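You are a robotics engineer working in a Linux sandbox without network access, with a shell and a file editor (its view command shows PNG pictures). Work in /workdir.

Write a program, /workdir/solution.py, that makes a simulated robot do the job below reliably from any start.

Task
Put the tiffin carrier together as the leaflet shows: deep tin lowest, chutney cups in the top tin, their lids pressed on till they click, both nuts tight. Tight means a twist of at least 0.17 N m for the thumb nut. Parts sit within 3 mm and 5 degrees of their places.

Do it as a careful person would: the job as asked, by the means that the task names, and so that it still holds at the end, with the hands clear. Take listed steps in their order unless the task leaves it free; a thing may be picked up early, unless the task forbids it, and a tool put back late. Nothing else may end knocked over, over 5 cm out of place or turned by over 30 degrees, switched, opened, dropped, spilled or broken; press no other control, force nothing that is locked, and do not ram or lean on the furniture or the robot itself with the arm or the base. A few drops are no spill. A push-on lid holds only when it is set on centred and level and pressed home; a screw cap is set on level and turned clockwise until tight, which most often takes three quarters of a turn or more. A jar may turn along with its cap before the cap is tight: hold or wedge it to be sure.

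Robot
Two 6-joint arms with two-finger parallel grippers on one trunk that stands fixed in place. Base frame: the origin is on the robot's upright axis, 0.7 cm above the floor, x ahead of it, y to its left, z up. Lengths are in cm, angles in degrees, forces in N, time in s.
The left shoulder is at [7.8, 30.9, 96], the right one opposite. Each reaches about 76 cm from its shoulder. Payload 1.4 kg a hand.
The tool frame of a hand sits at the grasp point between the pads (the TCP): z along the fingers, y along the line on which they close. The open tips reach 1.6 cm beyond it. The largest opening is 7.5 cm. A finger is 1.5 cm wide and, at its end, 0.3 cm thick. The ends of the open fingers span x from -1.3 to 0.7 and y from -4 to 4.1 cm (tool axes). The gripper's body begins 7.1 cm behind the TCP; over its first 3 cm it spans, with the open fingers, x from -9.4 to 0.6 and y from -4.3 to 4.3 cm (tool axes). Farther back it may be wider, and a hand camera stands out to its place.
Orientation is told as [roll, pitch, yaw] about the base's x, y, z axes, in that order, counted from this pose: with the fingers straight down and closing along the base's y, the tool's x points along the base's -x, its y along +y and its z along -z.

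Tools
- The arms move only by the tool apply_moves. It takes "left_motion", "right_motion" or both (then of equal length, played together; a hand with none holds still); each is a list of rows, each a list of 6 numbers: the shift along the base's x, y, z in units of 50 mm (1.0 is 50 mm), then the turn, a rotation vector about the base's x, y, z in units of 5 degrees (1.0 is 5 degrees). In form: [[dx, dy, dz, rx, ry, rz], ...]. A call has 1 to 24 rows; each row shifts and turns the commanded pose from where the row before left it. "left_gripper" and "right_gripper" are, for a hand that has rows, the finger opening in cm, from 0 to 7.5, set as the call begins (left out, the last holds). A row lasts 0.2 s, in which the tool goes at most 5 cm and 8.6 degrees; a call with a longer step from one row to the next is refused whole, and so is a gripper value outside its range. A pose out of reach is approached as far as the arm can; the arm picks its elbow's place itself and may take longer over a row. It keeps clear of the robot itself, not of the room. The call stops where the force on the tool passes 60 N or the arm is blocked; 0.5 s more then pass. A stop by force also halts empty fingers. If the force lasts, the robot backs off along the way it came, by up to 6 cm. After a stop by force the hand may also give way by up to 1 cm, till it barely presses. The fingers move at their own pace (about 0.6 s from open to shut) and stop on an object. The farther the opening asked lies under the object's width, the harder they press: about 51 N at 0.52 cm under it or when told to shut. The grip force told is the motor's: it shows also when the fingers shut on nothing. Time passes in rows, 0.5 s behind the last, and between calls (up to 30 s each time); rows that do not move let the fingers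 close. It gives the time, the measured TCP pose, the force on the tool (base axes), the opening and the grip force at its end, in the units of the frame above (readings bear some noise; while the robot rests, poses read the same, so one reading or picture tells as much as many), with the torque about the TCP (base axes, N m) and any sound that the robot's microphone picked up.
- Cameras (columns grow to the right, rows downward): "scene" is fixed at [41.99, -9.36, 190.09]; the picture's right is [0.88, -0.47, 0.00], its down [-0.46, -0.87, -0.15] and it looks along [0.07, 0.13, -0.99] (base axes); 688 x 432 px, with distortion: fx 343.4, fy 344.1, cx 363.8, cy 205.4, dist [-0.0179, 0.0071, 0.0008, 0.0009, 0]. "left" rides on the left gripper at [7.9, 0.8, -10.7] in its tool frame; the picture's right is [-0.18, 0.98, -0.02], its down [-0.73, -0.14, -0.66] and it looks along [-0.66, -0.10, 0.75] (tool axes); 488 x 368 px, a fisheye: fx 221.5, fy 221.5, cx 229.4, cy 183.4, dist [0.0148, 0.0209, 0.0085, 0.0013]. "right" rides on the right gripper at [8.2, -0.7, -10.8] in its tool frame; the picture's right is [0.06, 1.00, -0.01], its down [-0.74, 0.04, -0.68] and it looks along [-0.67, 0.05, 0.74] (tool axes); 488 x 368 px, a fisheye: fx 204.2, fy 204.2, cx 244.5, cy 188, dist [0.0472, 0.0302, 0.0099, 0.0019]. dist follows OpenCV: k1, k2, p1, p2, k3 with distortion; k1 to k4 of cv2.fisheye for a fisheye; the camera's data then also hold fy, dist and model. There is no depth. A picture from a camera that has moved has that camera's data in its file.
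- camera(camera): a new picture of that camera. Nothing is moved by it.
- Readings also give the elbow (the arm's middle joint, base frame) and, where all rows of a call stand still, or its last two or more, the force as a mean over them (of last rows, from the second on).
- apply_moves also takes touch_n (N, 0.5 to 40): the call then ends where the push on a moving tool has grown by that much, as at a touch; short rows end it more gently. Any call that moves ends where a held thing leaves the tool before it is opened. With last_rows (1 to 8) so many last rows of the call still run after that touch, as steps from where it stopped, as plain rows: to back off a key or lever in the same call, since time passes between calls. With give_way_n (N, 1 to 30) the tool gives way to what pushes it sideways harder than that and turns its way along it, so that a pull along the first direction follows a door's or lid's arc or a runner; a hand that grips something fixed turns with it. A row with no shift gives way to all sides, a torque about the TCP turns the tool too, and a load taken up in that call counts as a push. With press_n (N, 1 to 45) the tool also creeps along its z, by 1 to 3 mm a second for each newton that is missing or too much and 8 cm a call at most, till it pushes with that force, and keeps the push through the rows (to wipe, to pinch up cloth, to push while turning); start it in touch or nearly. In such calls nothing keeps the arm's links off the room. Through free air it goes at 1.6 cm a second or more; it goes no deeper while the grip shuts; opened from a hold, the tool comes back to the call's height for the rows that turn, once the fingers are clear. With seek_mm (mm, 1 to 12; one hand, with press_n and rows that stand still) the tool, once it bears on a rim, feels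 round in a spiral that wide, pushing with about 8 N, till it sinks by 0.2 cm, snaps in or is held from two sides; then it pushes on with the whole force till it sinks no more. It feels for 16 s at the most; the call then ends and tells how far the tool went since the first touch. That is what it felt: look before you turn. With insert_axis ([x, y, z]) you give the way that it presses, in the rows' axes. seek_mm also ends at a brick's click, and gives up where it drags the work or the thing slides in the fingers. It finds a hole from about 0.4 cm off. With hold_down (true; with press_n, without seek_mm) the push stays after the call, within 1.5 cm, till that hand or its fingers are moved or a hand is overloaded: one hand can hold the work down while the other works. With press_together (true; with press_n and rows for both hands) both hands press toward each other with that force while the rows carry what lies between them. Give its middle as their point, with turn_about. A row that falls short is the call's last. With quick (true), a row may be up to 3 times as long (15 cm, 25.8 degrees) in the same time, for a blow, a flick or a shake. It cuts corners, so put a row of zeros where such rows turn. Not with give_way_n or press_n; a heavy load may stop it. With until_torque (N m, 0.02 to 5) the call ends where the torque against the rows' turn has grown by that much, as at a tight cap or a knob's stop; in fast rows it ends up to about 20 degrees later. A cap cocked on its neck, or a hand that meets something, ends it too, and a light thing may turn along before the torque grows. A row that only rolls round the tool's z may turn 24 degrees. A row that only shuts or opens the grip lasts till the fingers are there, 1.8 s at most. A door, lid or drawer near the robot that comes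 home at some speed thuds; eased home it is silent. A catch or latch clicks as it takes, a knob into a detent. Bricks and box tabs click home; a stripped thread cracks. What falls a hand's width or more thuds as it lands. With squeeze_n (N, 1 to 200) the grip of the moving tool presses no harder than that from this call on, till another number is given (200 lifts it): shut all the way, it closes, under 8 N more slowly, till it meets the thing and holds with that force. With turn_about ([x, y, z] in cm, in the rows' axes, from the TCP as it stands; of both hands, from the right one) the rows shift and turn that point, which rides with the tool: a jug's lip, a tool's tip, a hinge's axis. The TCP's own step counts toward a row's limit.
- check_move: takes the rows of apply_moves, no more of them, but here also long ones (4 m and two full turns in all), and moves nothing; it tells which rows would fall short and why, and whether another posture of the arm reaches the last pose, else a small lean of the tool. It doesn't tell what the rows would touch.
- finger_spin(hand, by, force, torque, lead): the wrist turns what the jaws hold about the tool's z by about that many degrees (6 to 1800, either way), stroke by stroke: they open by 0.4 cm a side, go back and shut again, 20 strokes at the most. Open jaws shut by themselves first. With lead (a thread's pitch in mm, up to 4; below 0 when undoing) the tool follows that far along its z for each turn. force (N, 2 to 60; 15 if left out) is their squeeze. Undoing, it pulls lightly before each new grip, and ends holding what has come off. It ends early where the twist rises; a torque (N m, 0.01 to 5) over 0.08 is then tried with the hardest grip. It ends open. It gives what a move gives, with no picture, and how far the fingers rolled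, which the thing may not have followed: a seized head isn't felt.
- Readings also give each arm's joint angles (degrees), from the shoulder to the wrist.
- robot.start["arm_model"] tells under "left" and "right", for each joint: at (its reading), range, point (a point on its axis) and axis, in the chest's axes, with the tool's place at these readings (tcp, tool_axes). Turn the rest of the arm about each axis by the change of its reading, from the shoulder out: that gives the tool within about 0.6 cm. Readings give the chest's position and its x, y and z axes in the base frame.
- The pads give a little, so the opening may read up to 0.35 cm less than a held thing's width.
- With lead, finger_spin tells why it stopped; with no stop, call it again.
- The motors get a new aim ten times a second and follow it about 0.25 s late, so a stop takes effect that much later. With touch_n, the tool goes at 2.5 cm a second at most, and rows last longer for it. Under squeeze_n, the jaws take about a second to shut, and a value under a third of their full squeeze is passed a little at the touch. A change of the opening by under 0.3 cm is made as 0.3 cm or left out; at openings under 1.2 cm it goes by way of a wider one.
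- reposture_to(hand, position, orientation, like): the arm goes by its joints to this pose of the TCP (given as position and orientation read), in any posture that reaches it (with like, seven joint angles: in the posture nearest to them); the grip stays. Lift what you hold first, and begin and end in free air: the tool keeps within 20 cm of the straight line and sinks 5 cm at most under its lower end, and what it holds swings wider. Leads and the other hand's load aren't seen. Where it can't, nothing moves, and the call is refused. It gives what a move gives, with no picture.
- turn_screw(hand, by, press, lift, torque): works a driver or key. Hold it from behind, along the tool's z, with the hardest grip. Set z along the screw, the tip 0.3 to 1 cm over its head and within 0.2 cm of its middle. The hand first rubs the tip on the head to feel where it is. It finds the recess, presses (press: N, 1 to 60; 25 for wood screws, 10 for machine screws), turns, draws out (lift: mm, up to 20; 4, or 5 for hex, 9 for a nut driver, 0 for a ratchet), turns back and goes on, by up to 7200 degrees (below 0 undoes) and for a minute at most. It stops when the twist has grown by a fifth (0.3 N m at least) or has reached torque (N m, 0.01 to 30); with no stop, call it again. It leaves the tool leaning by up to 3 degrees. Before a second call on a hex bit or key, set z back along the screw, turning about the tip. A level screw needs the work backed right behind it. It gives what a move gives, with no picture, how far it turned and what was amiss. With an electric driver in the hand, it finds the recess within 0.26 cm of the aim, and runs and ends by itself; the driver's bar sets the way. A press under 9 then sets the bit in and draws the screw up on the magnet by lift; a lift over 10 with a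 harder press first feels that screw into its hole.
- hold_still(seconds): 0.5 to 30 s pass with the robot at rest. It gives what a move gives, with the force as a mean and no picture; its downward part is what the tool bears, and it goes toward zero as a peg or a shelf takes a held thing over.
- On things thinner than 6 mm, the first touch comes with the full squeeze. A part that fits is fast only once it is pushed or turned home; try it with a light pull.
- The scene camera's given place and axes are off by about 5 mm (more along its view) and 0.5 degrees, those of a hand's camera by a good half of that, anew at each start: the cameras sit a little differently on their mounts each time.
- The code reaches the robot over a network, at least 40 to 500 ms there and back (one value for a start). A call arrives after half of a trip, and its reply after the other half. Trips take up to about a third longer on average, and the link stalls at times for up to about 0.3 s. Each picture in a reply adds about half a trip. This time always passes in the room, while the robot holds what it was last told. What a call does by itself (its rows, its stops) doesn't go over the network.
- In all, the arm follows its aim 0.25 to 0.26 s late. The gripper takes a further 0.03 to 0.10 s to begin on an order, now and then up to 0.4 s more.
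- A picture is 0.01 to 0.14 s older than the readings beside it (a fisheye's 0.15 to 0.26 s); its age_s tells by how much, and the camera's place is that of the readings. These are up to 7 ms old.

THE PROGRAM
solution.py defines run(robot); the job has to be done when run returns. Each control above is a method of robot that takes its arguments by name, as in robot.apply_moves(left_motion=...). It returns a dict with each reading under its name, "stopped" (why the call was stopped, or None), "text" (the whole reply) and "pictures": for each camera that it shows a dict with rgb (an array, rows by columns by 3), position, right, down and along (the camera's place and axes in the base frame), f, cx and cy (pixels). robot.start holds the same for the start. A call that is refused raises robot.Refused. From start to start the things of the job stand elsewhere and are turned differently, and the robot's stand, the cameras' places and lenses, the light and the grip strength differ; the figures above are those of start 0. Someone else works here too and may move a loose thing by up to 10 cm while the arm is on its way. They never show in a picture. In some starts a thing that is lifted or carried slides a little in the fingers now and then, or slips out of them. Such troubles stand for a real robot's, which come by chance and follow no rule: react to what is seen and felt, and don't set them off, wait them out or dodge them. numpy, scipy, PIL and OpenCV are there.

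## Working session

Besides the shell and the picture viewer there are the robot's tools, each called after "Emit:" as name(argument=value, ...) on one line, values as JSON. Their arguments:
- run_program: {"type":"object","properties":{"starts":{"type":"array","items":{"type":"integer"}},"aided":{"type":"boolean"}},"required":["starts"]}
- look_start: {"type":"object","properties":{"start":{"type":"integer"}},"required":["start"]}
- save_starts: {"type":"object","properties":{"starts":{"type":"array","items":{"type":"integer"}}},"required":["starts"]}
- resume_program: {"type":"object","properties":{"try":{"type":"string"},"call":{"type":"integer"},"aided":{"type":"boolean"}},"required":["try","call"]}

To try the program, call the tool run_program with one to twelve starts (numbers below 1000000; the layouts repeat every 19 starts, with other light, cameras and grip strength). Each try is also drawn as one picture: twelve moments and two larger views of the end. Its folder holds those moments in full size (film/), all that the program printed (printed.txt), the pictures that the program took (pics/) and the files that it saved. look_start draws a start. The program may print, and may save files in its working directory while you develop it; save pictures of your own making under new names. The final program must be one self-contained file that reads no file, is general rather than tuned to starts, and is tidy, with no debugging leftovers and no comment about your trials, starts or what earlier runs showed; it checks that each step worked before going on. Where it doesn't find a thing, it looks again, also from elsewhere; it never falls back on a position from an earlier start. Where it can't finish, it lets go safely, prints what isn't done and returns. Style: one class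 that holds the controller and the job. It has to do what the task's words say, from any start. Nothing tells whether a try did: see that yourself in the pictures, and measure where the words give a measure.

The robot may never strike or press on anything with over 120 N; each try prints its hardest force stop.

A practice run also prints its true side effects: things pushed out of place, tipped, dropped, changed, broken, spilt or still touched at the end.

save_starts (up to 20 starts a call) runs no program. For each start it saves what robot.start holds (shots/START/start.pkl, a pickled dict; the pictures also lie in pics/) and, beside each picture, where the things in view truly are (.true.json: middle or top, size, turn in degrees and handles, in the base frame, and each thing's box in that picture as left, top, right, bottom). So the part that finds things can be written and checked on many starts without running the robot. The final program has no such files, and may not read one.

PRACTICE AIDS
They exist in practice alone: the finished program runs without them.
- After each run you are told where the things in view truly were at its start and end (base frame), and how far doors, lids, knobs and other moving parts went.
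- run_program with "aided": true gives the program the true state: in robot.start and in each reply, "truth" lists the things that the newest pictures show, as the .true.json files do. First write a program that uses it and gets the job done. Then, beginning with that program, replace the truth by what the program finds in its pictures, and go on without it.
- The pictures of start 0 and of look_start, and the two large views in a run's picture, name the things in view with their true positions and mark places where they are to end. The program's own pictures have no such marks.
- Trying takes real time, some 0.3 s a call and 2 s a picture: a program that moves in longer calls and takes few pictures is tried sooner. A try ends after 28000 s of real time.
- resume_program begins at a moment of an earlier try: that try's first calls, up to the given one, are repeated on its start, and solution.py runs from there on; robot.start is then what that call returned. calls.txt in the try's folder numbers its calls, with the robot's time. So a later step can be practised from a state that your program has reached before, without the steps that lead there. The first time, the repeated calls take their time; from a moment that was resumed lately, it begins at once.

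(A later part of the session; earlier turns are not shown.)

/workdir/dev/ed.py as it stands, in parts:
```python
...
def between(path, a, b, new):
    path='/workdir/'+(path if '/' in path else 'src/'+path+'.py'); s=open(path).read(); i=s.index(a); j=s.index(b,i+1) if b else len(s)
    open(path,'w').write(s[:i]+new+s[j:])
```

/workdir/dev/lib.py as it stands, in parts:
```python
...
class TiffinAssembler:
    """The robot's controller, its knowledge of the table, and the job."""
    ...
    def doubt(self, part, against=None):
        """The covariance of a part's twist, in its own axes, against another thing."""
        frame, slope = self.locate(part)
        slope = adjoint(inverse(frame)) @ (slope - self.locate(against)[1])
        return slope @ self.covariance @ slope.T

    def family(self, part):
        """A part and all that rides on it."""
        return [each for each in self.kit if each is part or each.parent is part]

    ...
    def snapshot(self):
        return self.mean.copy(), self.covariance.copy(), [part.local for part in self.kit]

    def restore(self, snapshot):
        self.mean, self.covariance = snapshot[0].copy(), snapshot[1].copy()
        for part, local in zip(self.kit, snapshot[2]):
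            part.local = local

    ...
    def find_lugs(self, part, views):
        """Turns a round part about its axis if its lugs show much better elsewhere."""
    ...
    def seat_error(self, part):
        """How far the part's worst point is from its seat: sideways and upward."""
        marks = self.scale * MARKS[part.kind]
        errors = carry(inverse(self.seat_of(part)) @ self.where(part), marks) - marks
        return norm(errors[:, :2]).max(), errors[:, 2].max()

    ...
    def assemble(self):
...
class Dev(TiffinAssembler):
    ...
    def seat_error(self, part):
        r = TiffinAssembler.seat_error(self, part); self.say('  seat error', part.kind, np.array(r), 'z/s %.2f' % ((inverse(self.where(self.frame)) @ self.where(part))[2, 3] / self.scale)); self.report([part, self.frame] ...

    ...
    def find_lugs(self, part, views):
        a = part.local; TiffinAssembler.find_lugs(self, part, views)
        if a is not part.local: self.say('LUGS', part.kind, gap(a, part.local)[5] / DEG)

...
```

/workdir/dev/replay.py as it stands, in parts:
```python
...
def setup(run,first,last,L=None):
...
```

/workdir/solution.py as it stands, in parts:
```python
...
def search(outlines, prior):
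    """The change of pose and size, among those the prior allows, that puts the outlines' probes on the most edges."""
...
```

```bash
cd /workdir/dev; cat > t103.py <<'EOF'
import sys,re,pickle,numpy as np,glob,os
from replay import *
for dd in sorted(glob.glob('/workdir/runs/'+sys.argv[1])):
    run=os.path.basename(dd); txt=open(dd+'/out.txt').read()
    f=re.findall(r'\[(\d+)\] STEP \d+ inspect',txt)
    if not f: continue
    first=int(f[0]); L,d=setup(run,first,first+40); L.Dev.say=lambda *a:None; res=[]
    def look_at(self,part,side=0):
        views=L.TiffinAssembler.look_at(self,part,side); b=self.snapshot()
        for p in self.kit:
            if p.kind in L.LUGGED:
                self.find_lugs(p,views); res.append('%.1f'%self.seat_error(p)[0]); self.restore(b)
        res.append('|'); return views
    L.Dev.look_at=look_at
    import io,contextlib
    with contextlib.redirect_stdout(io.StringIO()):
        try: d.assemble()
        except Done: pass
        except AssertionError: res.append('diverged')
    print(run,*res)
EOF
cd /tmp/rp; (OMP_NUM_THREADS=1 python /workdir/dev/t103.py '03[68]_*' > a.txt 2>&1 &); OMP_NUM_THREADS=1 python /workdir/dev/t103.py '039_*' 2>&1 | tail -12; sleep 25; cat a.txt
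```

```text
039_start144 0.5 0.2 0.1 0.0 | 0.5 0.2 0.1 0.1 |
039_start145 0.2 0.2 0.1 0.1 | 0.2 0.2 0.1 0.1 |
039_start146 0.1 0.0 0.1 0.2 | 0.1 0.1 0.1 0.1 |
039_start147 0.3 0.2 0.1 0.1 | 0.3 0.2 0.1 0.1 |
039_start148 0.3 0.2 0.1 0.1 | 0.2 0.2 0.1 0.1 |
039_start149 0.1 0.2 0.0 0.1 | 0.2 0.1 0.1 0.2 |
039_start150 0.6 0.1 0.2 0.1 | 0.5 0.1 0.2 0.1 |
039_start151 0.2 0.1 0.2 0.2 | 0.3 0.1 0.2 0.2 |
039_start152 0.1 0.1 0.1 0.1 | 0.1 0.1 0.1 0.1 |
039_start160 0.1 0.1 0.1 0.1 | 0.1 0.1 0.1 0.1 |
Traceback (most recent call last):
  File "/workdir/dev/t103.py", line 17, in <module>
    try: d.assemble()
         ~~~~~~~~~~^^
  File "/workdir/dev/libs/lib036.py", line 2216, in assemble
    while steps and self.attempt(steps[0][1]):
                    ~~~~~~~~~~~~^^^^^^^^^^^^^
  File "/workdir/dev/libs/lib036.py", line 2363, in attempt
    r = TiffinAssembler.attempt(self, step)
  File "/workdir/dev/libs/lib036.py", line 2199, in attempt
    step()
    ~~~~^^
  File "/workdir/dev/libs/lib036.py", line 2167, in inspect
    views = self.look_at(nut)
  File "/workdir/dev/t103.py", line 9, in look_at
    views=L.TiffinAssembler.look_at(self,part,side); b=self.snapshot()
TypeError: TiffinAssembler.look_at() takes 2 positional arguments but 3 were given
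```

```bash
cd /workdir; cat src/j_screw.py src/z_run.py; sed -n 1,75p src/c_vision.py
```

```text
    # ------------------------------------------------------------ turning the nuts

    def plan_stroke(self, arm, nut, screens):
        """The tool's poses along the widest clockwise stroke, in the frame's axes and counted from the nut."""
        centre, obstacles = self.where(nut)[:3, 3], self.obstacles([nut])
        tip = centre + (self.scale * HEIGHT['nut'] - 0.85) * UP
        points, best, best_worth = self.surface(arm, NUT_OPENING), [], -math.inf
        shanks = points[points[:, 2] < 0]  # these must not brush the handle, which would jump off the other rod
        for tilt in TILTS:
            stroke = []
            for azimuth in bearing(centre - arm.foot) + np.arange(90, -91, -STROKE_STEP):
                tool = tip_pose(tip, azimuth, tilt)
                free = (self.spare(arm, tool) > 5 and self.clearance(carry(tool, shanks), obstacles, HANDLE_GAP) >= HANDLE_GAP
                        and self.clearance(carry(tool, points[::4]), screens, HAND_GAP) >= HAND_GAP)
                stroke = stroke + [inverse(self.nut_axes(nut)) @ tool] if free else []
                worth = min(len(stroke), 47) - tilt / 3
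                if len(stroke) > 12 and worth > best_worth:
                    best, best_worth = stroke[-47:], worth
        if not best:
            raise Trouble('there is no room to turn a nut')
        return best[1 - len(best) % 2:]

    def nut_axes(self, nut):
        return self.where(self.frame) @ pose(nut.local[:3, 3])

    def rod(self, arm, z):
        """A point of the rod on an arm's side, in the frame's axes."""
        return self.scale * np.array([math.copysign(SPAN, -arm.mirror * self.where(self.frame)[1, 0]), 0, z])

    def plan_hold(self, arm, screens):
        """The tool's pose, in the frame's axes, at a tin's lug on the arm's side and far from the screens."""
        frame, obstacles, best = self.where(self.frame), self.scenery(arm), None
        for tin, aside, tilt in itertools.product(TINS[:2], range(-24, 25, 6), (50, 57, 65, 75)):
            lug = carry(frame, self.rod(arm, STACK[tin] + MARKS[tin][0, 2] - 0.1))
            tool = hand_pose(lug, bearing(frame[:3, 3] - lug) + aside, tilt) @ pose([0.15, 0, -0.95])
            if min(self.spare(arm, tool), self.spare(arm, tool @ pose(-4 * UP))) > 5:
                points = carry(tool, self.surface(arm, LUG_OPENING))
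                room = self.clearance(points, obstacles, 1)
                cost = (aside / 12) ** 2 + 0.3 / (room + 0.01) + np.mean([20 / (self.clearance(points, [each], 10) + 0.1)
                                                                          for each in screens])
                if room > 0.03 and (best is None or cost < best[0]):
                    best = cost, inverse(frame) @ tool
        if best is None:
            raise Trouble('no hand can hold the carrier')
        return best[1]

    def hold_carrier(self, arm, screens):
        """Takes the carrier by a lug, and turns it square to the robot. If the other hand holds it, that one lets
        go only now: with one nut tight and the other loose, the carrier may creep over the table."""
        other, hold = self.other(arm), self.plan_hold(arm, screens)
        if other.way_back is None:
            self.clear_hands()
        self.park(arm)
        self.set_fingers(arm, LUG_OPENING)
        self.travel(arm, self.where(self.frame) @ hold @ pose(-4 * UP))
        arm.way_back = -4.5 * self.where(arm)[:3, 2]
        for back in (2.2, 1.0, 0.0):
            if back:
                self.check_carrier(self.look([arm]))
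            self.home_in(arm, self.where(self.frame) @ hold @ pose(-back * UP))
        self.set_fingers(arm, 0, squeeze_n=200)
        if abs(arm.width - 2 * TIN.lug) > 0.45:
            raise Trouble('the fingers missed the lug')
        if other.way_back is not None:
            self.let_go(other)
            self.park(other)
        frame = self.where(self.frame)
        askew = wrapped(bearing(frame[:3, 3]) - bearing(frame[:3, 1]), 180)
        if abs(askew) > 6:
            self.glide(arm, frame @ level([0, 0, 0], askew) @ inverse(frame) @ self.where(arm), 0.3)
            self.relax(arm)
            self.frame.local = self.frame.local @ level([0, 0, 0], 0.7 * askew)
        self.check_carrier(self.look([arm]))

    def let_go(self, arm):
        """Frees a hand that holds on to something fixed."""
        self.relax(arm)
        self.set_fingers(arm, min(7.5, arm.width + 1.0))
        self.draw_back(arm)

    def twist(self, arm, centre):
        """The torque that a nut at this place puts up against being screwed down."""
        return (arm.moment + np.cross(self.where(arm)[:3, 3] - centre, arm.force) / 100)[2]

    def feel_stroke(self, arm, nut, aims, centre):
        """Turns a nut step by step until it is tight. Returns how many of the aims that took."""
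        twists, done = nut.twists, 0
        while not nut.fast and done < len(aims) - (1 if twists[-1] > SNUG else 7):
            steps = 1 if twists[-1] > SNUG else 3
            self.send(arm, aims[done + 1:done + steps + 1])
            done += steps
            twists.append(self.twist(arm, centre))
            nut.fast = min(twists[-2:]) > TIGHT or sum(twists[-40:]) > 40 * SLIPPING
        return done

    def screw(self, arm, nut, turns):
        """Screws down a nut until it has made so many turns or is tight. The other hand takes and keeps hold of the carrier."""
        holder = self.other(arm)
        if nut.turned >= turns:
            return
        nut.fast, nut.twists = False, [0.0]
        self.hold_carrier(holder, [obstacle(self.nut_axes(nut) @ tool, hand_tubes(NUT_OPENING, arm.mount))
                                   for tool in self.plan_stroke(arm, nut, [])[::6]])
        stroke = self.plan_stroke(arm, nut, self.limbs(holder, 5))
        done = len(stroke) // 2
        self.set_fingers(arm, NUT_OPENING)
        self.travel(arm, self.within_reach(arm, shifted(self.nut_axes(nut) @ stroke[done], 3 * UP)))
        arm.way_back = 3 * UP
        self.check_carrier(self.look(self.arms))
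        axes = home = self.nut_axes(nut)
        for height in (1.2, 0):
            self.home_in(arm, shifted(axes @ stroke[done], height * UP), 0.2)
        for _ in range(60):
            self.aim_anew(arm)
            self.send(arm, [self.reading_for(arm, shifted(axes @ tool, 0.15 * UP)) for tool in stroke[:done + 1:2][::-1]])
            self.check_carrier(self.look([arm]))
            axes = self.nut_axes(nut)
            self.home_in(arm, axes @ stroke[0], 0.2)
            # Each stroke drags the carrier a little, so it also leads it back.
            homeward = np.linspace(0, 0.6, len(stroke))[:, None] * (home - axes)[:3, 3] * [1, 1, 0]
            aims = [self.reading_for(arm, shifted(axes @ tool, back - 0.1 * UP)) for tool, back in zip(stroke, homeward)]
            if nut.turned < FREE_TURNS:
                self.set_fingers(arm, 0, squeeze_n=20)
                self.send(arm, aims[2::2])
                done = len(aims) - 1
            else:
                self.set_fingers(arm, 0, squeeze_n=200)
                done = self.feel_stroke(arm, nut, aims, axes[:3, 3])
            if not self.grips(arm, nut):
                nut.fast, nut.turned = False, 0.0
                raise Trouble('the fingers slipped off a nut')
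            nut.turned += done * STROKE_STEP / 360
            sunk = np.clip(PITCH * done * STROKE_STEP / 360, 0, max(0.0, nut.local[2, 3] - self.scale * STACK['nut']))
            nut.local = shifted(nut.local, -sunk * UP)
            if nut.fast or nut.turned >= turns:
                break
            self.relax(arm)
            self.set_fingers(arm, NUT_OPENING)
        else:
            raise Trouble('a nut does not get tight')
        self.loosen(nut, spreads(0, 0.15, 0, 0))
        self.relax(holder)
        self.let_go(arm)
        self.check_carrier(self.look(self.arms))


def run(robot):
    TiffinAssembler(robot).assemble()
# ---------------------------------------------------------------- pictures

def open_view(picture):
    """A picture with its lens, and the maps that the outline fits work on."""
    rgb = np.asarray(picture['rgb'])
    view = Record(rgb=rgb, fisheye=picture.get('model') == 'fisheye', dist=picture['dist'],
                  focal=np.array([picture['f'], picture['fy']]), centre=np.array([picture['cx'], picture['cy']]),
                  smooth=cv2.GaussianBlur(rgb.astype(np.float32), (0, 0), 0.7))
    axes = np.array([picture['right'], picture['down'], picture['along']]).T
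    view.given = pose(picture['position'], Rotation.from_matrix(axes).as_matrix())
    unlit = cv2.morphologyEx((rgb.max(2) < 6).astype(np.uint8), cv2.MORPH_OPEN, np.ones((5, 5)))
    glare = cv2.erode((rgb.min(2) > 240).astype(np.uint8), np.ones((7, 7)))
    view.lit = cv2.dilate(unlit, np.ones((7, 7))) + glare == 0
    view.lit[:3] = view.lit[-3:] = view.lit[:, :3] = view.lit[:, -3:] = False
    across, down = (cv2.Sobel(view.smooth, cv2.CV_32F, *order) / 8 for order in ((1, 0), (0, 1)))
    slopes = np.stack([norm(across * math.cos(a) + down * math.sin(a)) for a in np.arange(8) * math.pi / 8])
    slopes = slopes / (slopes.max(0) + 6)
    view.slopes = np.stack([cv2.GaussianBlur(layer, (0, 0), 1.0) for layer in slopes ** 3 - np.mean(slopes ** 3, 0)])
    return view


def project(view, points):
    """Pixels of points given in the camera's axes."""
    k = view.dist
    if view.fisheye:
        radius = np.hypot(points[..., 0], points[..., 1]) + 1e-9
        angle = np.arctan2(radius, points[..., 2]).clip(0, 1.6)
        square = angle ** 2
        scale = angle * (1 + square * (k[0] + square * (k[1] + square * (k[2] + square * k[3])))) / radius
        return points[..., :2] * scale[..., None] * view.focal + view.centre
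    x, y = (np.clip(points[..., axis] / np.maximum(points[..., 2], 1e-3), -3, 3) for axis in (0, 1))
    square = x * x + y * y
    scale = 1 + square * (k[0] + square * (k[1] + square * k[4]))
    return np.stack([x * scale + 2 * k[2] * x * y + k[3] * (square + 2 * x * x),
                     y * scale + 2 * k[3] * x * y + k[2] * (square + 2 * y * y)], -1) * view.focal + view.centre


def lookup(layer, pixels):
    index = np.rint(pixels).astype(int)
    return layer[index[..., 1].clip(0, layer.shape[0] - 1), index[..., 0].clip(0, layer.shape[1] - 1)]


def sample(image, pixels):
    pixels = pixels.astype(np.float32)
    return cv2.remap(image, pixels[..., 0], pixels[..., 1], cv2.INTER_LINEAR, borderMode=cv2.BORDER_REPLICATE)


def cover(view, mask, points):
    """Marks the hull of these points, given in the camera's axes."""
    points = points[points[:, 2] > -0.1 * norm(points)]
    if len(points) > 2:
        cv2.fillConvexPoly(mask, cv2.convexHull(np.rint(project(view, points)).astype(np.int32)), 1)


def bundle(edges):
    """Edges as arrays over all their points. The ends are the points out at the rods, which tell a part's yaw."""
    points, tangents, signs, trust = zip(*edges)
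    curves = np.repeat(np.arange(len(edges)), [len(curve) for curve in points])
    points = np.vstack(points)
    return Record(points=points, tangents=np.vstack(tangents), curves=curves, signs=np.array(signs)[curves],
                  trust=np.array(trust)[curves], ends=norm(points[:, :2]) > 6.05)


def subset(edges, keep):
    return Record(**{name: values[keep] for name, values in vars(edges).items()})


def trace(view, frame, scale, edges):
    """Pixels and normals of an outline, and how the pixels move with the part's twist and size."""
    points = carry(frame, scale * edges.points)
    pixels = project(view, points)
    by_shift = np.stack([project(view, points + 0.01 * axis) - pixels for axis in frame[:3, :3].T], -1) / 0.01
    lever = edges.points[:, None]
    motion = np.concatenate([by_shift, np.cross(scale * lever, by_shift), np.sum(by_shift * lever, -1)[..., None]], -1)
    return pixels, unit(np.einsum('nij,nj->ni', by_shift, edges.tangents))[:, ::-1] * [1, -1], motion
```

```bash
cd /workdir; for r in runs/039_*; do echo $r $(grep -o 'real [0-9]* s, cpu [0-9]* s' $r/out.txt) $(stat -c %y $r/cp_01.pkl | cut -c12-16) $(stat -c %y $r/out.txt | cut -c12-16); done; grep -l Traceback runs/03[2-9]*/out.txt; cat dev/build.sh; bash dev/build.sh; cat > dev/lint.py <<'EOF'
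import ast,re,collections
src=open('/workdir/solution.py').read(); tree=ast.parse(src)
loads=collections.Counter(n.id for n in ast.walk(tree) if isinstance(n,ast.Name) and isinstance(n.ctx,ast.Load))
attrs=collections.Counter(n.attr for n in ast.walk(tree) if isinstance(n,ast.Attribute) and isinstance(n.ctx,ast.Load))
for n in tree.body:
    names=[n.name] if isinstance(n,(ast.FunctionDef,ast.ClassDef)) else [x.id for t in getattr(n,'targets',[]) for x in ast.walk(t) if isinstance(x,ast.Name)]
    for k in names:
        if not loads[k]: print('unused',k)
    if isinstance(n,ast.Assign) and isinstance(n.value,ast.Call) and getattr(n.value.func,'id','')=='Record':
        for kw in n.value.keywords:
            if f'{names[0]}.{kw.arg}' not in src: print('unused field',names[0],kw.arg)
for n in ast.walk(tree):
    if isinstance(n,ast.ClassDef):
        for f in n.body:
            if isinstance(f,ast.FunctionDef) and not attrs[f.name]: print('unused method',f.name)
    if isinstance(n,ast.FunctionDef):
        l={x.id for x in ast.walk(n) if isinstance(x,ast.Name) and isinstance(x.ctx,ast.Load)}
        for k in {x.id for x in ast.walk(n) if isinstance(x,ast.Name) and isinstance(x.ctx,ast.Store)}|{a.arg for a in n.args.args}:
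            if k not in l and k not in('_','self'): print('unused local',n.name,k)
    if isinstance(n,ast.Attribute) and isinstance(n.ctx,ast.Store) and not attrs[n.attr]: print('unused attr',n.attr)
    if isinstance(n,ast.Call) and getattr(n.func,'id','')=='Record':
        for kw in n.keywords:
            if kw.arg and not attrs[kw.arg]: print('unused record field',kw.arg,n.lineno)
L=[len(l) for l in src.splitlines()]; print(len(L),'lines; over 120:',sum(x>120 for x in L),'over 130:',sum(x>130 for x in L),'max',max(L))
print([l for l in src.splitlines() if re.search(r'print\(|open\(|truth|pickle',l)])
EOF
python dev/lint.py; awk 'length>130 {print FILENAME": "FNR": "$0}' src/*.py
```

```text
runs/039_start144 real 6295 s, cpu 165 s 06:18 08:01
runs/039_start145 real 7299 s, cpu 177 s 06:16 08:16
runs/039_start146 real 6882 s, cpu 195 s 06:18 08:10
runs/039_start147 real 7343 s, cpu 206 s 06:17 08:17
runs/039_start148 real 6092 s, cpu 224 s 06:19 07:57
runs/039_start149 real 8480 s, cpu 212 s 06:19 08:36
runs/039_start150 real 6599 s, cpu 183 s 06:17 08:04
runs/039_start151 real 5549 s, cpu 162 s 06:17 07:48
runs/039_start152 real 7383 s, cpu 166 s 06:18 08:18
runs/039_start153 real 6953 s, cpu 339 s 06:19 08:12
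runs/039_start160 real 7619 s, cpu 183 s 06:16 08:21
#!/bin/bash
# usage: build.sh [experiment file]  -> solution.py ; lib.py is always the dev library
cd /workdir
cat src/[a-y]_*.py dev/tail.py > dev/lib.py
if [ -n "$1" ]; then cat dev/lib.py "$1" > solution.py; else cat src/[a-z]_*.py > solution.py; fi
unused method __init__
unused method doubt
unused record field change 645
unused record field agreement 645
unused record field edges 645
unused record field key 708
unused attr grip
2362 lines; over 120: 50 over 130: 10 max 145
["                print(f'Setback: {trouble}')", "        print('Not done: ' + ', '.join(name for name, _ in steps) if steps else 'The tiffin carrier is put together.')"]
src/b_shapes.py: 126:         edges += faint([foot(TIN.wall, TIN.foot)], 0.5) + wall(TIN.wall, 0.7, top - TIN.band) + wall(TIN.rim, top - 1.4, top - 0.2)
src/e_motion.py: 57:                                                        orientation=orientation.tolist(), like=np.insert(arm.angles, 2, 0).tolist()))
src/e_motion.py: 261:                 options.append((distance + (0.05 + 0.003 * abs(side)) * abs(around - side) + 0.03 * abs(aside) + 0.1 * abs(dip - 40), eye, tool))
src/f_grasp.py: 24:             return [grasp(SPAN * scale * heading(around) + (top - 3.2) * UP + 0.3 * heading(around + side), around + side, tilt, 2.5)
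src/g_survey.py: 64:         change = np.clip(np.min([norm(now - first), norm(now - around) - border, norm(now - table)], 0) - 20, 0, 30) * (weight > 0)
src/g_survey.py: 124:         """How much a part's place and colour speak against it: lids are orange, cups steel, nuts brass, the handle's bar black."""
src/g_survey.py: 142:         """Fits a part at a place, however it is turned or leans there, and rates the fit. One that has fallen may lie on its side."""
src/g_survey.py: 203:         self.travel(arm, max(tools, key=lambda tool: -1 if tool is None else self.clearance(carry(tool, self.body(arm)), obstacles)))
src/g_survey.py: 234:                     view.smooth[~view.bare] = cv2.inpaint(view.rgb, (~view.bare).astype(np.uint8), 3, cv2.INPAINT_TELEA)[~view.bare]
src/h_handle.py: 205:             places = self.free_places(part, [min((arm.foot for arm in self.arms), key=lambda foot: norm(foot - lying[:3, 3]))])[:12]
```

```bash
cd /workdir; python dev/lint.py; wc -l src/* solution.py; cat dev/build.sh; cat dev/tail.py | head -150
```

```text
unused method __init__
unused method doubt
unused record field change 645
unused record field agreement 645
unused record field edges 645
unused record field key 708
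unused attr grip
2362 lines; over 120: 50 over 130: 10 max 145
["                print(f'Setback: {trouble}')", "        print('Not done: ' + ', '.join(name for name, _ in steps) if steps else 'The tiffin carrier is put together.')"]
   191 src/a_math.py
   281 src/b_shapes.py
   177 src/c_vision.py
   396 src/d_estimate.py
   276 src/e_motion.py
    72 src/f_grasp.py
   251 src/g_survey.py
   411 src/h_handle.py
    47 src/i_press.py
   145 src/j_screw.py
   111 src/k_job.py
     4 src/z_run.py
  2362 solution.py
  4724 total
#!/bin/bash
# usage: build.sh [experiment file]  -> solution.py ; lib.py is always the dev library
cd /workdir
cat src/[a-y]_*.py dev/tail.py > dev/lib.py
if [ -n "$1" ]; then cat dev/lib.py "$1" > solution.py; else cat src/[a-z]_*.py > solution.py; fi


# ================================================================= development only
import pickle, time, os, traceback
np.set_printoptions(precision=2, suppress=True, linewidth=170)
KIND = {'tiffin frame': 'frame', 'deep tiffin tin': 'deep tin', 'shallow tiffin tin': 'shallow tin', 'top tiffin tin': 'top tin',
        'tiffin lid': 'tiffin lid', 'tiffin handle': 'handle', 'chutney cup': 'cup', 'cup lid': 'cup lid', 'thumb nut': 'nut'}


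class Proxy:
    def __init__(s, robot):
        s._r = robot; s.start = robot.start; s.Refused = getattr(robot, 'Refused', Exception); s.log = [('start', {}, robot.start)]; s.truth = robot.start.get('truth')

    def __getattr__(s, name):
        def call(**kw):
            rep = getattr(s._r, name)(**kw)
            s.log.append((name, kw, {**rep, 'pictures': {c: {**p, 'rgb': None} for c, p in rep.get('pictures', {}).items()}}))
            odd = [l for l in rep['text'].split('\n') if not l.startswith(('left', 'right', 'chest', 'time_s', 'truth', 'stops so far'))] if name != 'camera' else []
            if odd or rep.get('stopped'): print('[%d]  !!' % (len(s.log) - 1), rep.get('stopped'), ' | '.join(odd)[:400])
            if 'truth' in rep: s.truth = rep['truth']
            return rep
        return call


def overlay(self, view, sc=2):
    im = cv2.resize(view.rgb, None, fx=sc, fy=sc, interpolation=cv2.INTER_CUBIC)
    for k, f in getattr(view, 'fits', {}).items():
        if not f: continue
        for p, a in zip(f.pixels, f.agreement):
            c = tuple(np.round((p + .5) * sc - .5).astype(int).tolist())
            cv2.circle(im, c, 1, (0, 0, 255) if a > .4 else (255, 0, 0), -1)
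        c = np.round(f.pixels.mean(0) * sc).astype(int).tolist()
        cv2.putText(im, '%.2f/%d' % (f.share, f.surprise), tuple(c), 0, .45, (255, 0, 255), 1)
    e = cv2.morphologyEx(np.isfinite(view.depth).astype(np.uint8), cv2.MORPH_GRADIENT, np.ones((2, 2)))
    im[cv2.resize(e, None, fx=sc, fy=sc, interpolation=cv2.INTER_NEAREST) > 0] = (255, 255, 0)
    return im


class Dev(TiffinAssembler):
    save_overlays = True; stage = None

    def say(self, *a):
        print('[%d]' % (len(self.robot.log) - 1), *a)

    def take_picture(self, arm=None):
        v = TiffinAssembler.take_picture(self, arm); v.i = len(self.robot.log) - 1; v.fits = {}
        self.flush(); self.pending = getattr(self, 'pending', []) + [v]
        return v

    def flush(self, keep=3):
        p = getattr(self, 'pending', [])
        while len(p) > keep:
            v = p.pop(0)
            if self.save_overlays: cv2.imwrite('ov_%04d.jpg' % v.i, overlay(self, v)[..., ::-1], [1, 85])

    def match(self, view, part):
        f = TiffinAssembler.match(self, view, part)
        if hasattr(view, 'fits'):
            o = view.fits.get(part.key)
            if not o or (f and f.share > o.share): view.fits[part.key] = f
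        return f

    def study(self, views, parts, *a):
        r = TiffinAssembler.study(self, views, parts, *a); self.shares = getattr(self, 'shares', []) + ['%.2f/%d' % r]
        return r

    def follow(self, part, views, slacks):
        self.shares = []; a = self.where(part); r = TiffinAssembler.follow(self, part, views, slacks); e = gap(a, self.where(part))
        self.say('    follow', part.kind, *self.shares, 'moved', e[:3], (e[3:] / DEG).round(1), '' if r else 'HIDDEN' if r is None else 'FAILED')
        return r

    def checkpoint(self, name):
        self.send(self.left, [], rest=1)
        for a in self.arms: a.surfaces = {}
        if self.backdrop: self.backdrop.slopes = None
        state = {k: v for k, v in vars(self).items() if k not in ('robot', 'pending', 'count', 'last')}
        pickle.dump(state, open('cp_%s.pkl' % name, 'wb')); self.say('CHECKPOINT', name)

    def lower(self, arm, touch, depth, spots, within, **k):
        n = len(self.robot.log); r = TiffinAssembler.lower(self, arm, touch, depth, spots, within, **k)
        self.say('    lower %.2f of %.2f in %d calls' % (r, depth, len(self.robot.log) - n), 'miss', (carry(self.where(arm), spots) - carry(touch, spots))[:, :2].ravel(), 'lag', gap(arm.aim, arm.reading)[:3])
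        return r

    def seat_error(self, part):
        r = TiffinAssembler.seat_error(self, part); self.say('  seat error', part.kind, np.array(r), 'z/s %.2f' % ((inverse(self.where(self.frame)) @ self.where(part))[2, 3] / self.scale)); self.report([part, self.frame]); return r

    def hollow(self, *a):
        r = TiffinAssembler.hollow(self, *a)
        if r: self.say('HOLLOW')
        return r

    def feel_rod(self, *a):
        r = TiffinAssembler.feel_rod(self, *a); self.say('  TIP %.2f' % r); return r

    def shake(self, arm, strokes):
        a = self.where(arm.load); TiffinAssembler.shake(self, arm, strokes); self.say('    shake', gap(a, self.where(arm.load))[:3])

    def find_lugs(self, part, views):
        a = part.local; TiffinAssembler.find_lugs(self, part, views)
        if a is not part.local: self.say('LUGS', part.kind, gap(a, part.local)[5] / DEG)

    def find_detour(self, arm, start, target, margin):
        t = time.time(); r = TiffinAssembler.find_detour(self, arm, start, target, margin); self.say('DETOUR', margin, bool(r), '%.0fs' % (time.time() - t)); return r

    def hold_carrier(self, arm, screens):
        TiffinAssembler.hold_carrier(self, arm, screens); self.say('  held', arm.name, 'tilt %.0f z %.1f' % (180 - slant(self.where(arm)), self.where(arm)[2, 3] - self.table)); self.report([self.frame])

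    def plan_stroke(self, arm, nut, screens):
        r = TiffinAssembler.plan_stroke(self, arm, nut, screens); self.say('  plan stroke', 3 * len(r) - 3, 'tilt %.0f' % (180 - slant(r[0]))); return r

    def set_fingers(self, arm, opening, *a, **k):
        TiffinAssembler.set_fingers(self, arm, opening, *a, **k)
        if opening == 0: self.say('  shut', arm.width, arm.grip)

    def choose_grasp(self, part, *a, **k):
        t = time.time(); p = TiffinAssembler.choose_grasp(self, part, *a, **k)
        self.say('plan', part.kind, part.key, p and '%s cost %.1f tilt %d' % (p.arm.name, p.cost, 180 - slant(p.grasp.tool)), '%.1fs' % (time.time() - t)); return p

    def from_truth(self):
        for t in self.robot.truth:
            if t['name'] not in KIND: continue
            k = KIND[t['name']]
            z = t['centre'][2] - HEIGHT[k] / 2
            small = k in ('cup', 'cup lid', 'nut')
            p = [p for p in self.kit if p.kind == k and p not in self.parts][0]; self.parts.append(p); self.put(p, None, level([*t['centre'][:2], z], t['yaw']), spreads(.3, .3, 5 if small or t['tilt'] else .15 if k == 'frame' else 1, 0 if small else 2))

    def find_again(self, part, arm):
        self.say('FIND AGAIN', part.kind); TiffinAssembler.find_again(self, part, arm); self.report([part])

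    def discover(self, part, views):
        TiffinAssembler.discover(self, part, views); self.say('  discover', part.kind, part in self.parts and self.where(part)[:3, 3])

    def try_at(self, part, place, views, fallen):
        r = TiffinAssembler.try_at(self, part, place, views, fallen); T = self.where(part)
        if self.backdrop and r > .25: self.say('    try', fallen, place[:2], '%.2f' % r, self.shares[-2:], 'slant %.0f az %.0f' % (slant(T), bearing(T[:3, 2])))
        return r

    def twist(self, arm, centre):
        t = TiffinAssembler.twist(self, arm, centre); self.tw = getattr(self, 'tw', []) + [t]; return t

    def feel_stroke(self, arm, nut, *a):
        self.tw = []; r = TiffinAssembler.feel_stroke(self, arm, nut, *a); self.say('  stroke %.2f' % nut.turned, r, np.array(self.tw), 'w', arm.width); return r

    def attempt(self, step):
        self.count = getattr(self, 'count', 0) + 1
        if self.stage is not None and self.count <= int(self.stage): return True
        if self.count > getattr(self, 'last', 99): return True
        self.say('STEP', self.count, getattr(step, 'func', step).__name__, [getattr(a, 'name', getattr(a, 'kind', a)) for a in getattr(step, 'args', ())], 't=%.0f' % [e[2]['time_s'] for e in self.robot.log if 'time_s' in e[2]][-1])
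        r = TiffinAssembler.attempt(self, step)
        if r: self.checkpoint('%02d' % self.count)
```

```bash
cd /workdir; grep -n "doubt" src/*.py dev/tail.py; grep -n "change=\|agreement\|edges=\|\.pixels\|\.edges\|\.change" src/*.py; grep -n "key" src/*.py; grep -n "grip\b" src/*.py; for l in b_shapes:126 e_motion:57 e_motion:261 f_grasp:24 g_survey:64 g_survey:124 g_survey:142 g_survey:203 g_survey:234 h_handle:205; do f=${l%:*}; n=${l#*:}; echo "--- $l"; sed -n "$((n-1)),$((n+1))p" src/$f.py; done
```

```text
src/d_estimate.py:147:    def doubt(self, part, against=None):
src/g_survey.py:222:                doubted = self.setbacks in (2, 4, 6) and part is not self.frame
src/g_survey.py:223:                if part.parent is None and (doubted or not self.follow(part, views, SLID if part is self.frame else STIRRED[:2])):
src/c_vision.py:109:    moved = probed.pixels + (changes @ probed.motion.reshape(-1, 7).T[:changes.shape[1]]).reshape(len(changes), -1, 2)
src/c_vision.py:168:        agreement = clarity * np.exp(-0.5 * (miss / 0.8) ** 2)
src/c_vision.py:170:            used = (agreement @ member / (member.sum(0) + 1) > 0.22)[edges.curves]
src/c_vision.py:171:            used &= ~edges.ends | (agreement @ edges.ends > 0.35 * edges.ends.sum())
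src/c_vision.py:173:    return Record(change=change, information=information, evidence=evidence, weight=weights.sum(),
src/c_vision.py:174:                  share=agreement @ weights / weights.sum(), pixels=pixels, agreement=agreement, edges=edges,
src/d_estimate.py:252:    def visible_edges(self, view, part, change=np.zeros(6), dull=False):
src/g_survey.py:169:        places = [(place, True) for place in self.changes(part, views[0])] + [(place, False) for place in self.hints(part, views)]
src/b_shapes.py:24:GRIPS = {**dict.fromkeys(TINS, (0.27, 200)), 'frame': (0.5, 200), 'tiffin lid': (1.9, 200), 'handle': (1.5, 200),
src/d_estimate.py:59:        self.kit = [Record(key=key, kind=kind, parent=None, local=np.eye(4), ids=self.unknowns(np.zeros(6)),
src/d_estimate.py:61:                    for key, kind in enumerate(KIT)]
src/d_estimate.py:328:            for part in sorted(parts, key=lambda part: norm(self.where(part)[:3, 3] - eye) / RADIUS[part.kind]):
src/e_motion.py:65:        key = round(width, 1), spacing
src/e_motion.py:66:        if key not in arm.surfaces:
src/e_motion.py:67:            blocks = hand_blocks(key[0], arm.mount)
src/e_motion.py:68:            arm.surfaces[key] = np.vstack([block_surface(block, spacing * (1 if k < 6 else 1.8))
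src/e_motion.py:70:        return arm.surfaces[key]
src/e_motion.py:159:        for stop in sorted(stops, key=lambda stop: norm(gap(start, stop)[:3]) + norm(gap(stop, target)[:3])):
src/e_motion.py:179:        step = max(1.5 * heading(np.arange(0, 360, 30)), key=lambda step: self.clearance(points + step, obstacles))
src/e_motion.py:241:        for arm in sorted(self.arms, key=lambda arm: -self.where(arm)[2, 3]):
src/e_motion.py:263:        for cost, eye, tool in sorted(options, key=lambda option: option[0]):
src/f_grasp.py:57:                key = (opening, rise, *np.round(tool[:3].ravel(), 2))
src/f_grasp.py:58:                if key not in known:
src/f_grasp.py:59:                    known[key] = self.ease(arm, tool, opening, obstacles, rise)
src/f_grasp.py:60:                return known[key]
src/f_grasp.py:62:            for grasp in sorted(grasps, key=lambda grasp: grasp.cost):
src/g_survey.py:72:                    key=lambda each: self.where(each)[2, 3])
src/g_survey.py:92:        views = sorted(views, key=sharpness, reverse=True)
src/g_survey.py:160:        self.put(part, None, *max(fits, key=lambda each: each[0])[1:])
src/g_survey.py:203:        self.travel(arm, max(tools, key=lambda tool: -1 if tool is None else self.clearance(carry(tool, self.body(arm)), obstacles)))
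src/h_handle.py:153:        return min(plans, key=lambda plan: plan.cost, default=None)
src/h_handle.py:170:            plan = min(filter(None, plans if direct else stopovers), key=lambda plan: plan.cost, default=None)
src/h_handle.py:205:            places = self.free_places(part, [min((arm.foot for arm in self.arms), key=lambda foot: norm(foot - lying[:3, 3]))])[:12]
src/h_handle.py:227:        best = min(itertools.product(self.free_places(lid, [arm.foot + [40, 0, 0]]), range(0, 360, 15)), key=cost, default=None)
src/h_handle.py:279:                   key=lambda part: norm(part.local[:3, 3] - place))
src/h_handle.py:320:                spot = min(carry(above(entry), spots()), key=lambda spot: norm(spot - watcher.foot))
src/h_handle.py:406:        arm = min(self.arms, key=lambda arm: norm(top - arm.foot))
src/k_job.py:14:        spot = min([here, *GRID[free]], key=lambda spot: norm((spot - HANDY) * [1, 0.4, 0]))
src/k_job.py:30:            seats = [min(seats, key=lambda seat: carry(self.where(self.frame) @ seat, seat_places()[2])[0])]
src/e_motion.py:13:        arm.width, arm.grip = reply[arm.name + '_width'], reply[arm.name + '_grip_force']
src/h_handle.py:213:        """Stands the held cup lid on its edge, which is as far as a hand can turn it, and drags it in a light grip,
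--- b_shapes:126
        edges += faint([foot(TIN.rim, top - TIN.band), arc([0, 0, 0.85], TIN.mouth, 2 * step, 0, facing + 180, 100)])
        edges += faint([foot(TIN.wall, TIN.foot)], 0.5) + wall(TIN.wall, 0.7, top - TIN.band) + wall(TIN.rim, top - 1.4, top - 0.2)
        if kind == 'top tin':
--- e_motion:57
            self.read_arm(arm, self.robot.reposture_to(hand=arm.name, position=arm.aim[:3, 3].tolist(),
                                                       orientation=orientation.tolist(), like=np.insert(arm.angles, 2, 0).tolist()))

--- e_motion:261
            if sights[:, 2].min() > 0.5 and sights[:, 1].min() > -0.6:
                options.append((distance + (0.05 + 0.003 * abs(side)) * abs(around - side) + 0.03 * abs(aside) + 0.1 * abs(dip - 40), eye, tool))
        best = None
--- f_grasp:24
        if kind == 'frame':
            return [grasp(SPAN * scale * heading(around) + (top - 3.2) * UP + 0.3 * heading(around + side), around + side, tilt, 2.5)
                    for around in (0, 180) for side in (60, 75, 90, 105, 120, -60, -75, -90, -105, -120) for tilt in TILTS[3:7]]
--- g_survey:64
        table = np.median(now[(self.wood < 0) & (abs(self.inland - 15) < 15)], 0)
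        change = np.clip(np.min([norm(now - first), norm(now - around) - border, norm(now - table)], 0) - 20, 0, 30) * (weight > 0)
        score = cv2.GaussianBlur(change, (0, 0), 0.5 * RADIUS[part.kind] / CELL)
--- g_survey:124
    def oddness(self, part, views, fallen):
        """How much a part's place and colour speak against it: lids are orange, cups steel, nuts brass, the handle's bar black."""
        place = self.where(part)
--- g_survey:142
    def try_at(self, part, place, views, fallen):
        """Fits a part at a place, however it is turned or leans there, and rates the fit. One that has fallen may lie on its side."""
        family, (sharp, blurred) = self.family(part), self.by_sharpness(views, place)
--- g_survey:203
        obstacles = self.obstacles()
        self.travel(arm, max(tools, key=lambda tool: -1 if tool is None else self.clearance(carry(tool, self.body(arm)), obstacles)))
        return self.take_picture(arm)
--- g_survey:234
                    self.backdrop = view = views[0]
                    view.smooth[~view.bare] = cv2.inpaint(view.rgb, (~view.bare).astype(np.uint8), 3, cv2.INPAINT_TELEA)[~view.bare]
                return
--- h_handle:205
            leaning = pose(rotation=turn(fallen.lean * DEG * unit(np.cross(lying[2, :3], UP))))
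            places = self.free_places(part, [min((arm.foot for arm in self.arms), key=lambda foot: norm(foot - lying[:3, 3]))])[:12]
            choices = [[goal @ leaning for goal in all_round(place)] for place in places]
```

```bash
cd /workdir; sed -n 140,160p src/d_estimate.py; echo ...; sed -n 50,65p src/d_estimate.py; echo ...; sed -n 135,177p src/c_vision.py; grep -n "fit\.\w*" -o src/*.py | sed 's/.*://' | sort | uniq -c; grep -n "def match" -A22 src/d_estimate.py; sed -n 1,20p src/e_motion.py
```

```text
        else:
            frame, slope = self.true_tool(view.arm, view.angles, view.reading)
            frame, ids = frame @ view.arm.mount, view.arm.mount_error
        frame = frame @ nudge(self.mean[ids])
        slope[:, ids] = adjoint(frame)
        return frame, slope

    def doubt(self, part, against=None):
        """The covariance of a part's twist, in its own axes, against another thing."""
        frame, slope = self.locate(part)
        slope = adjoint(inverse(frame)) @ (slope - self.locate(against)[1])
        return slope @ self.covariance @ slope.T

    def family(self, part):
        """A part and all that rides on it."""
        return [each for each in self.kit if each is part or each.parent is part]

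    def forget(self, part):
        self.parts = [each for each in self.parts if each not in self.family(part)]
        self.attach(part, None)

...
class TiffinAssembler:
    """The robot's controller, its knowledge of the table, and the job."""

    def __init__(self, robot):
        self.robot = robot
        self.mean, self.covariance = np.zeros(0), np.zeros((0, 0))
        self.size = self.unknowns([0.03])
        self.scene_error = self.unknowns(spreads(0.5, 0.8, 0.5, 0.5))
        self.left, self.right = self.arms = [self.make_arm(name, robot.start) for name in ('left', 'right')]
        self.kit = [Record(key=key, kind=kind, parent=None, local=np.eye(4), ids=self.unknowns(np.zeros(6)),
                           seat=None, dim=False, upturned=False, askew=False, fast=False, turned=0.0)
                    for key, kind in enumerate(KIT)]
        self.parts = []  # those of the kit whose place is known
        self.frame = self.kit[0]
        self.rested = True
        self.setbacks = 0  # in the present step
...
def fit(view, frame, scale, visible, prior):
    """Fits an outline to the picture. `visible` gives the edges to be seen after a change; `prior` is the
    covariance of the part's twist against the camera and of its size. Returns the change found, the
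    picture's information on it, and the share of the outline that the picture bears out."""
    change, moved = np.zeros(7), math.inf
    for searches in range(3):
        edges = visible(change)
        if len(edges.points) < 12:
            return None
        if moved > 6 and searches < 2:
            pixels, normals, motion = trace(view, frame @ nudge(change), scale + change[6], edges)
            better = search([probes(view, pixels - motion @ change, normals, motion, edges, 120)], prior)
            change, moved = better, norm(motion @ (better - change)).mean()
        else:
            break
    member = np.eye(edges.curves.max() + 1)[edges.curves]
    # A whole edge may seem displaced by glare or by an error of the model.
    slack = 0.3 ** 2 + (0.025 * view.focal[0] / norm(frame[:3, 3])) ** 2
    used = np.ones(len(member))
    for reach in (3.5, 2.5, 2.0, 2.0):
        pixels, normals, motion = trace(view, frame @ nudge(change), scale + change[6], edges)
        offset, clarity = nearest_edges(view, pixels, normals, edges.signs, reach)
        slope = np.einsum('ni,nij->nj', normals, motion)
        target, miss = offset + slope @ change, offset
        for width in np.linspace(reach, reach / 3, 4):
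            weight = used * clarity / (1 + (miss / width) ** 2) ** 2 / 0.6 ** 2
            weighted = slope.T * weight
            shared, total = weighted @ member, weight @ member + 1 / slack
            information = weighted @ slope - shared / total @ shared.T
            evidence = weighted @ target - shared / total @ (weight * target @ member)
            change = prior @ np.linalg.solve(np.eye(7) + information @ prior, evidence)
            miss = target - slope @ change
            miss -= 0.5 * member @ (weight * miss @ member / total)
        agreement = clarity * np.exp(-0.5 * (miss / 0.8) ** 2)
        if reach == 2.0:
            used = (agreement @ member / (member.sum(0) + 1) > 0.22)[edges.curves]
            used &= ~edges.ends | (agreement @ edges.ends > 0.35 * edges.ends.sum())
    weights = edges.trust * (1 + edges.ends)
    return Record(change=change, information=information, evidence=evidence, weight=weights.sum(),
                  share=agreement @ weights / weights.sum(), pixels=pixels, agreement=agreement, edges=edges,
                  surprise=change @ np.linalg.solve(np.eye(7) + information @ prior, evidence))


      1 fit.
271:    def match(self, view, part):
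272-        """Fits a part's outline in a picture, without changing the estimate."""
273-        (frame, slope), (camera, camera_slope) = self.locate(part), self.locate_camera(view)
274-        slope = np.vstack([adjoint(inverse(frame)) @ (slope - camera_slope), np.eye(len(self.mean))[self.size]])
275-        frame = inverse(camera) @ frame
276-        distance, yaw = norm(frame[:3, 3]), 0.05
277-        if part.kind in LUGGED:  # from low down, a lug tells its place poorly
278-            yaw = 0.25 * distance / max(1.5, inverse(frame)[2, 3] - MARKS[part.kind][0, 2])
279-        noise = np.diag(np.r_[spreads(0.001 * distance, 0.001 * distance, 0.1, yaw), 0.003] ** 2)
280-        visible, prior = partial(self.visible_edges, view, part), slope @ self.covariance @ slope.T + noise
281-        found = fit(view, frame, self.scale, visible, prior)
282-        if found and found.share < 0.45 and part.kind == 'cup' and part.parent is not self.frame:
283-            dull = fit(view, frame, self.scale, partial(visible, dull=True), prior)
284-            if dull and 0.8 * dull.share > found.share:
285-                found, dull.share = dull, 0.8 * dull.share
286-        if found:
287-            found.slope, found.noise = slope, noise
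288-        return found
289-
290-    def seek(self, part, views, slack):
291-        """Moves a part, within the slack, to where its outline meets the most edges in all the pictures at once."""
292-        ways = np.diag(slack)
293-        if part.parent in self.arms:  # it mostly slides along the pads, or swings about the line between them
    # ------------------------------------------------------------ moving

    def read_arm(self, arm, reply):
        angles = np.array(reply[arm.name + '_joint angles'])[arm.turning]
        # What the arm's error model leaves out changes as the arm moves.
        kept = math.exp(-norm(angles - arm.angles) / 40)
        self.mean[arm.drift] *= kept
        self.covariance[arm.drift] *= kept
        self.covariance[:, arm.drift] *= kept
        self.covariance[arm.drift, arm.drift] += (1 - kept ** 2) * DRIFT ** 2
        rotation = Rotation.from_euler('xyz', reply[arm.name + '_orientation'], degrees=True).as_matrix()
        arm.angles, arm.reading = angles, pose(reply[arm.name + '_position'], rotation @ FINGERS_DOWN)
        arm.width, arm.grip = reply[arm.name + '_width'], reply[arm.name + '_grip_force']
        arm.force, arm.moment = np.array(reply[arm.name + '_ft_force']), np.array(reply[arm.name + '_moment'])

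    def reading_for(self, arm, tool):
        """What the arm reads when its tool truly has this pose."""
        reading = tool
        for _ in range(2):
            reading = reading @ inverse(self.true_tool(arm, joint_angles(arm, reading)[0], reading)[0]) @ tool
```

```bash
cd /workdir; grep -n "\.change\|\.agreement\|\.pixels\|\.edges\b" src/*.py; cp -r src dev/src044; cat > dev/e.py <<'EOF'
from ed import *
between('d_estimate', "    def doubt(self, part, against=None):", "    def family(self, part):", "")
EOF
cat dev/ed.py
```

```text
src/c_vision.py:109:    moved = probed.pixels + (changes @ probed.motion.reshape(-1, 7).T[:changes.shape[1]]).reshape(len(changes), -1, 2)
src/g_survey.py:169:        places = [(place, True) for place in self.changes(part, views[0])] + [(place, False) for place in self.hints(part, views)]
def sub(path, old, new, count=1):
    path='/workdir/'+(path if '/' in path else 'src/'+path+'.py'); s=open(path).read()
    assert s.count(old)>=1, (path, old)
    open(path,'w').write(s.replace(old,new) if count==0 else s.replace(old,new,count))
def between(path, a, b, new):
    path='/workdir/'+(path if '/' in path else 'src/'+path+'.py'); s=open(path).read(); i=s.index(a); j=s.index(b,i+1) if b else len(s)
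    open(path,'w').write(s[:i]+new+s[j:])
```

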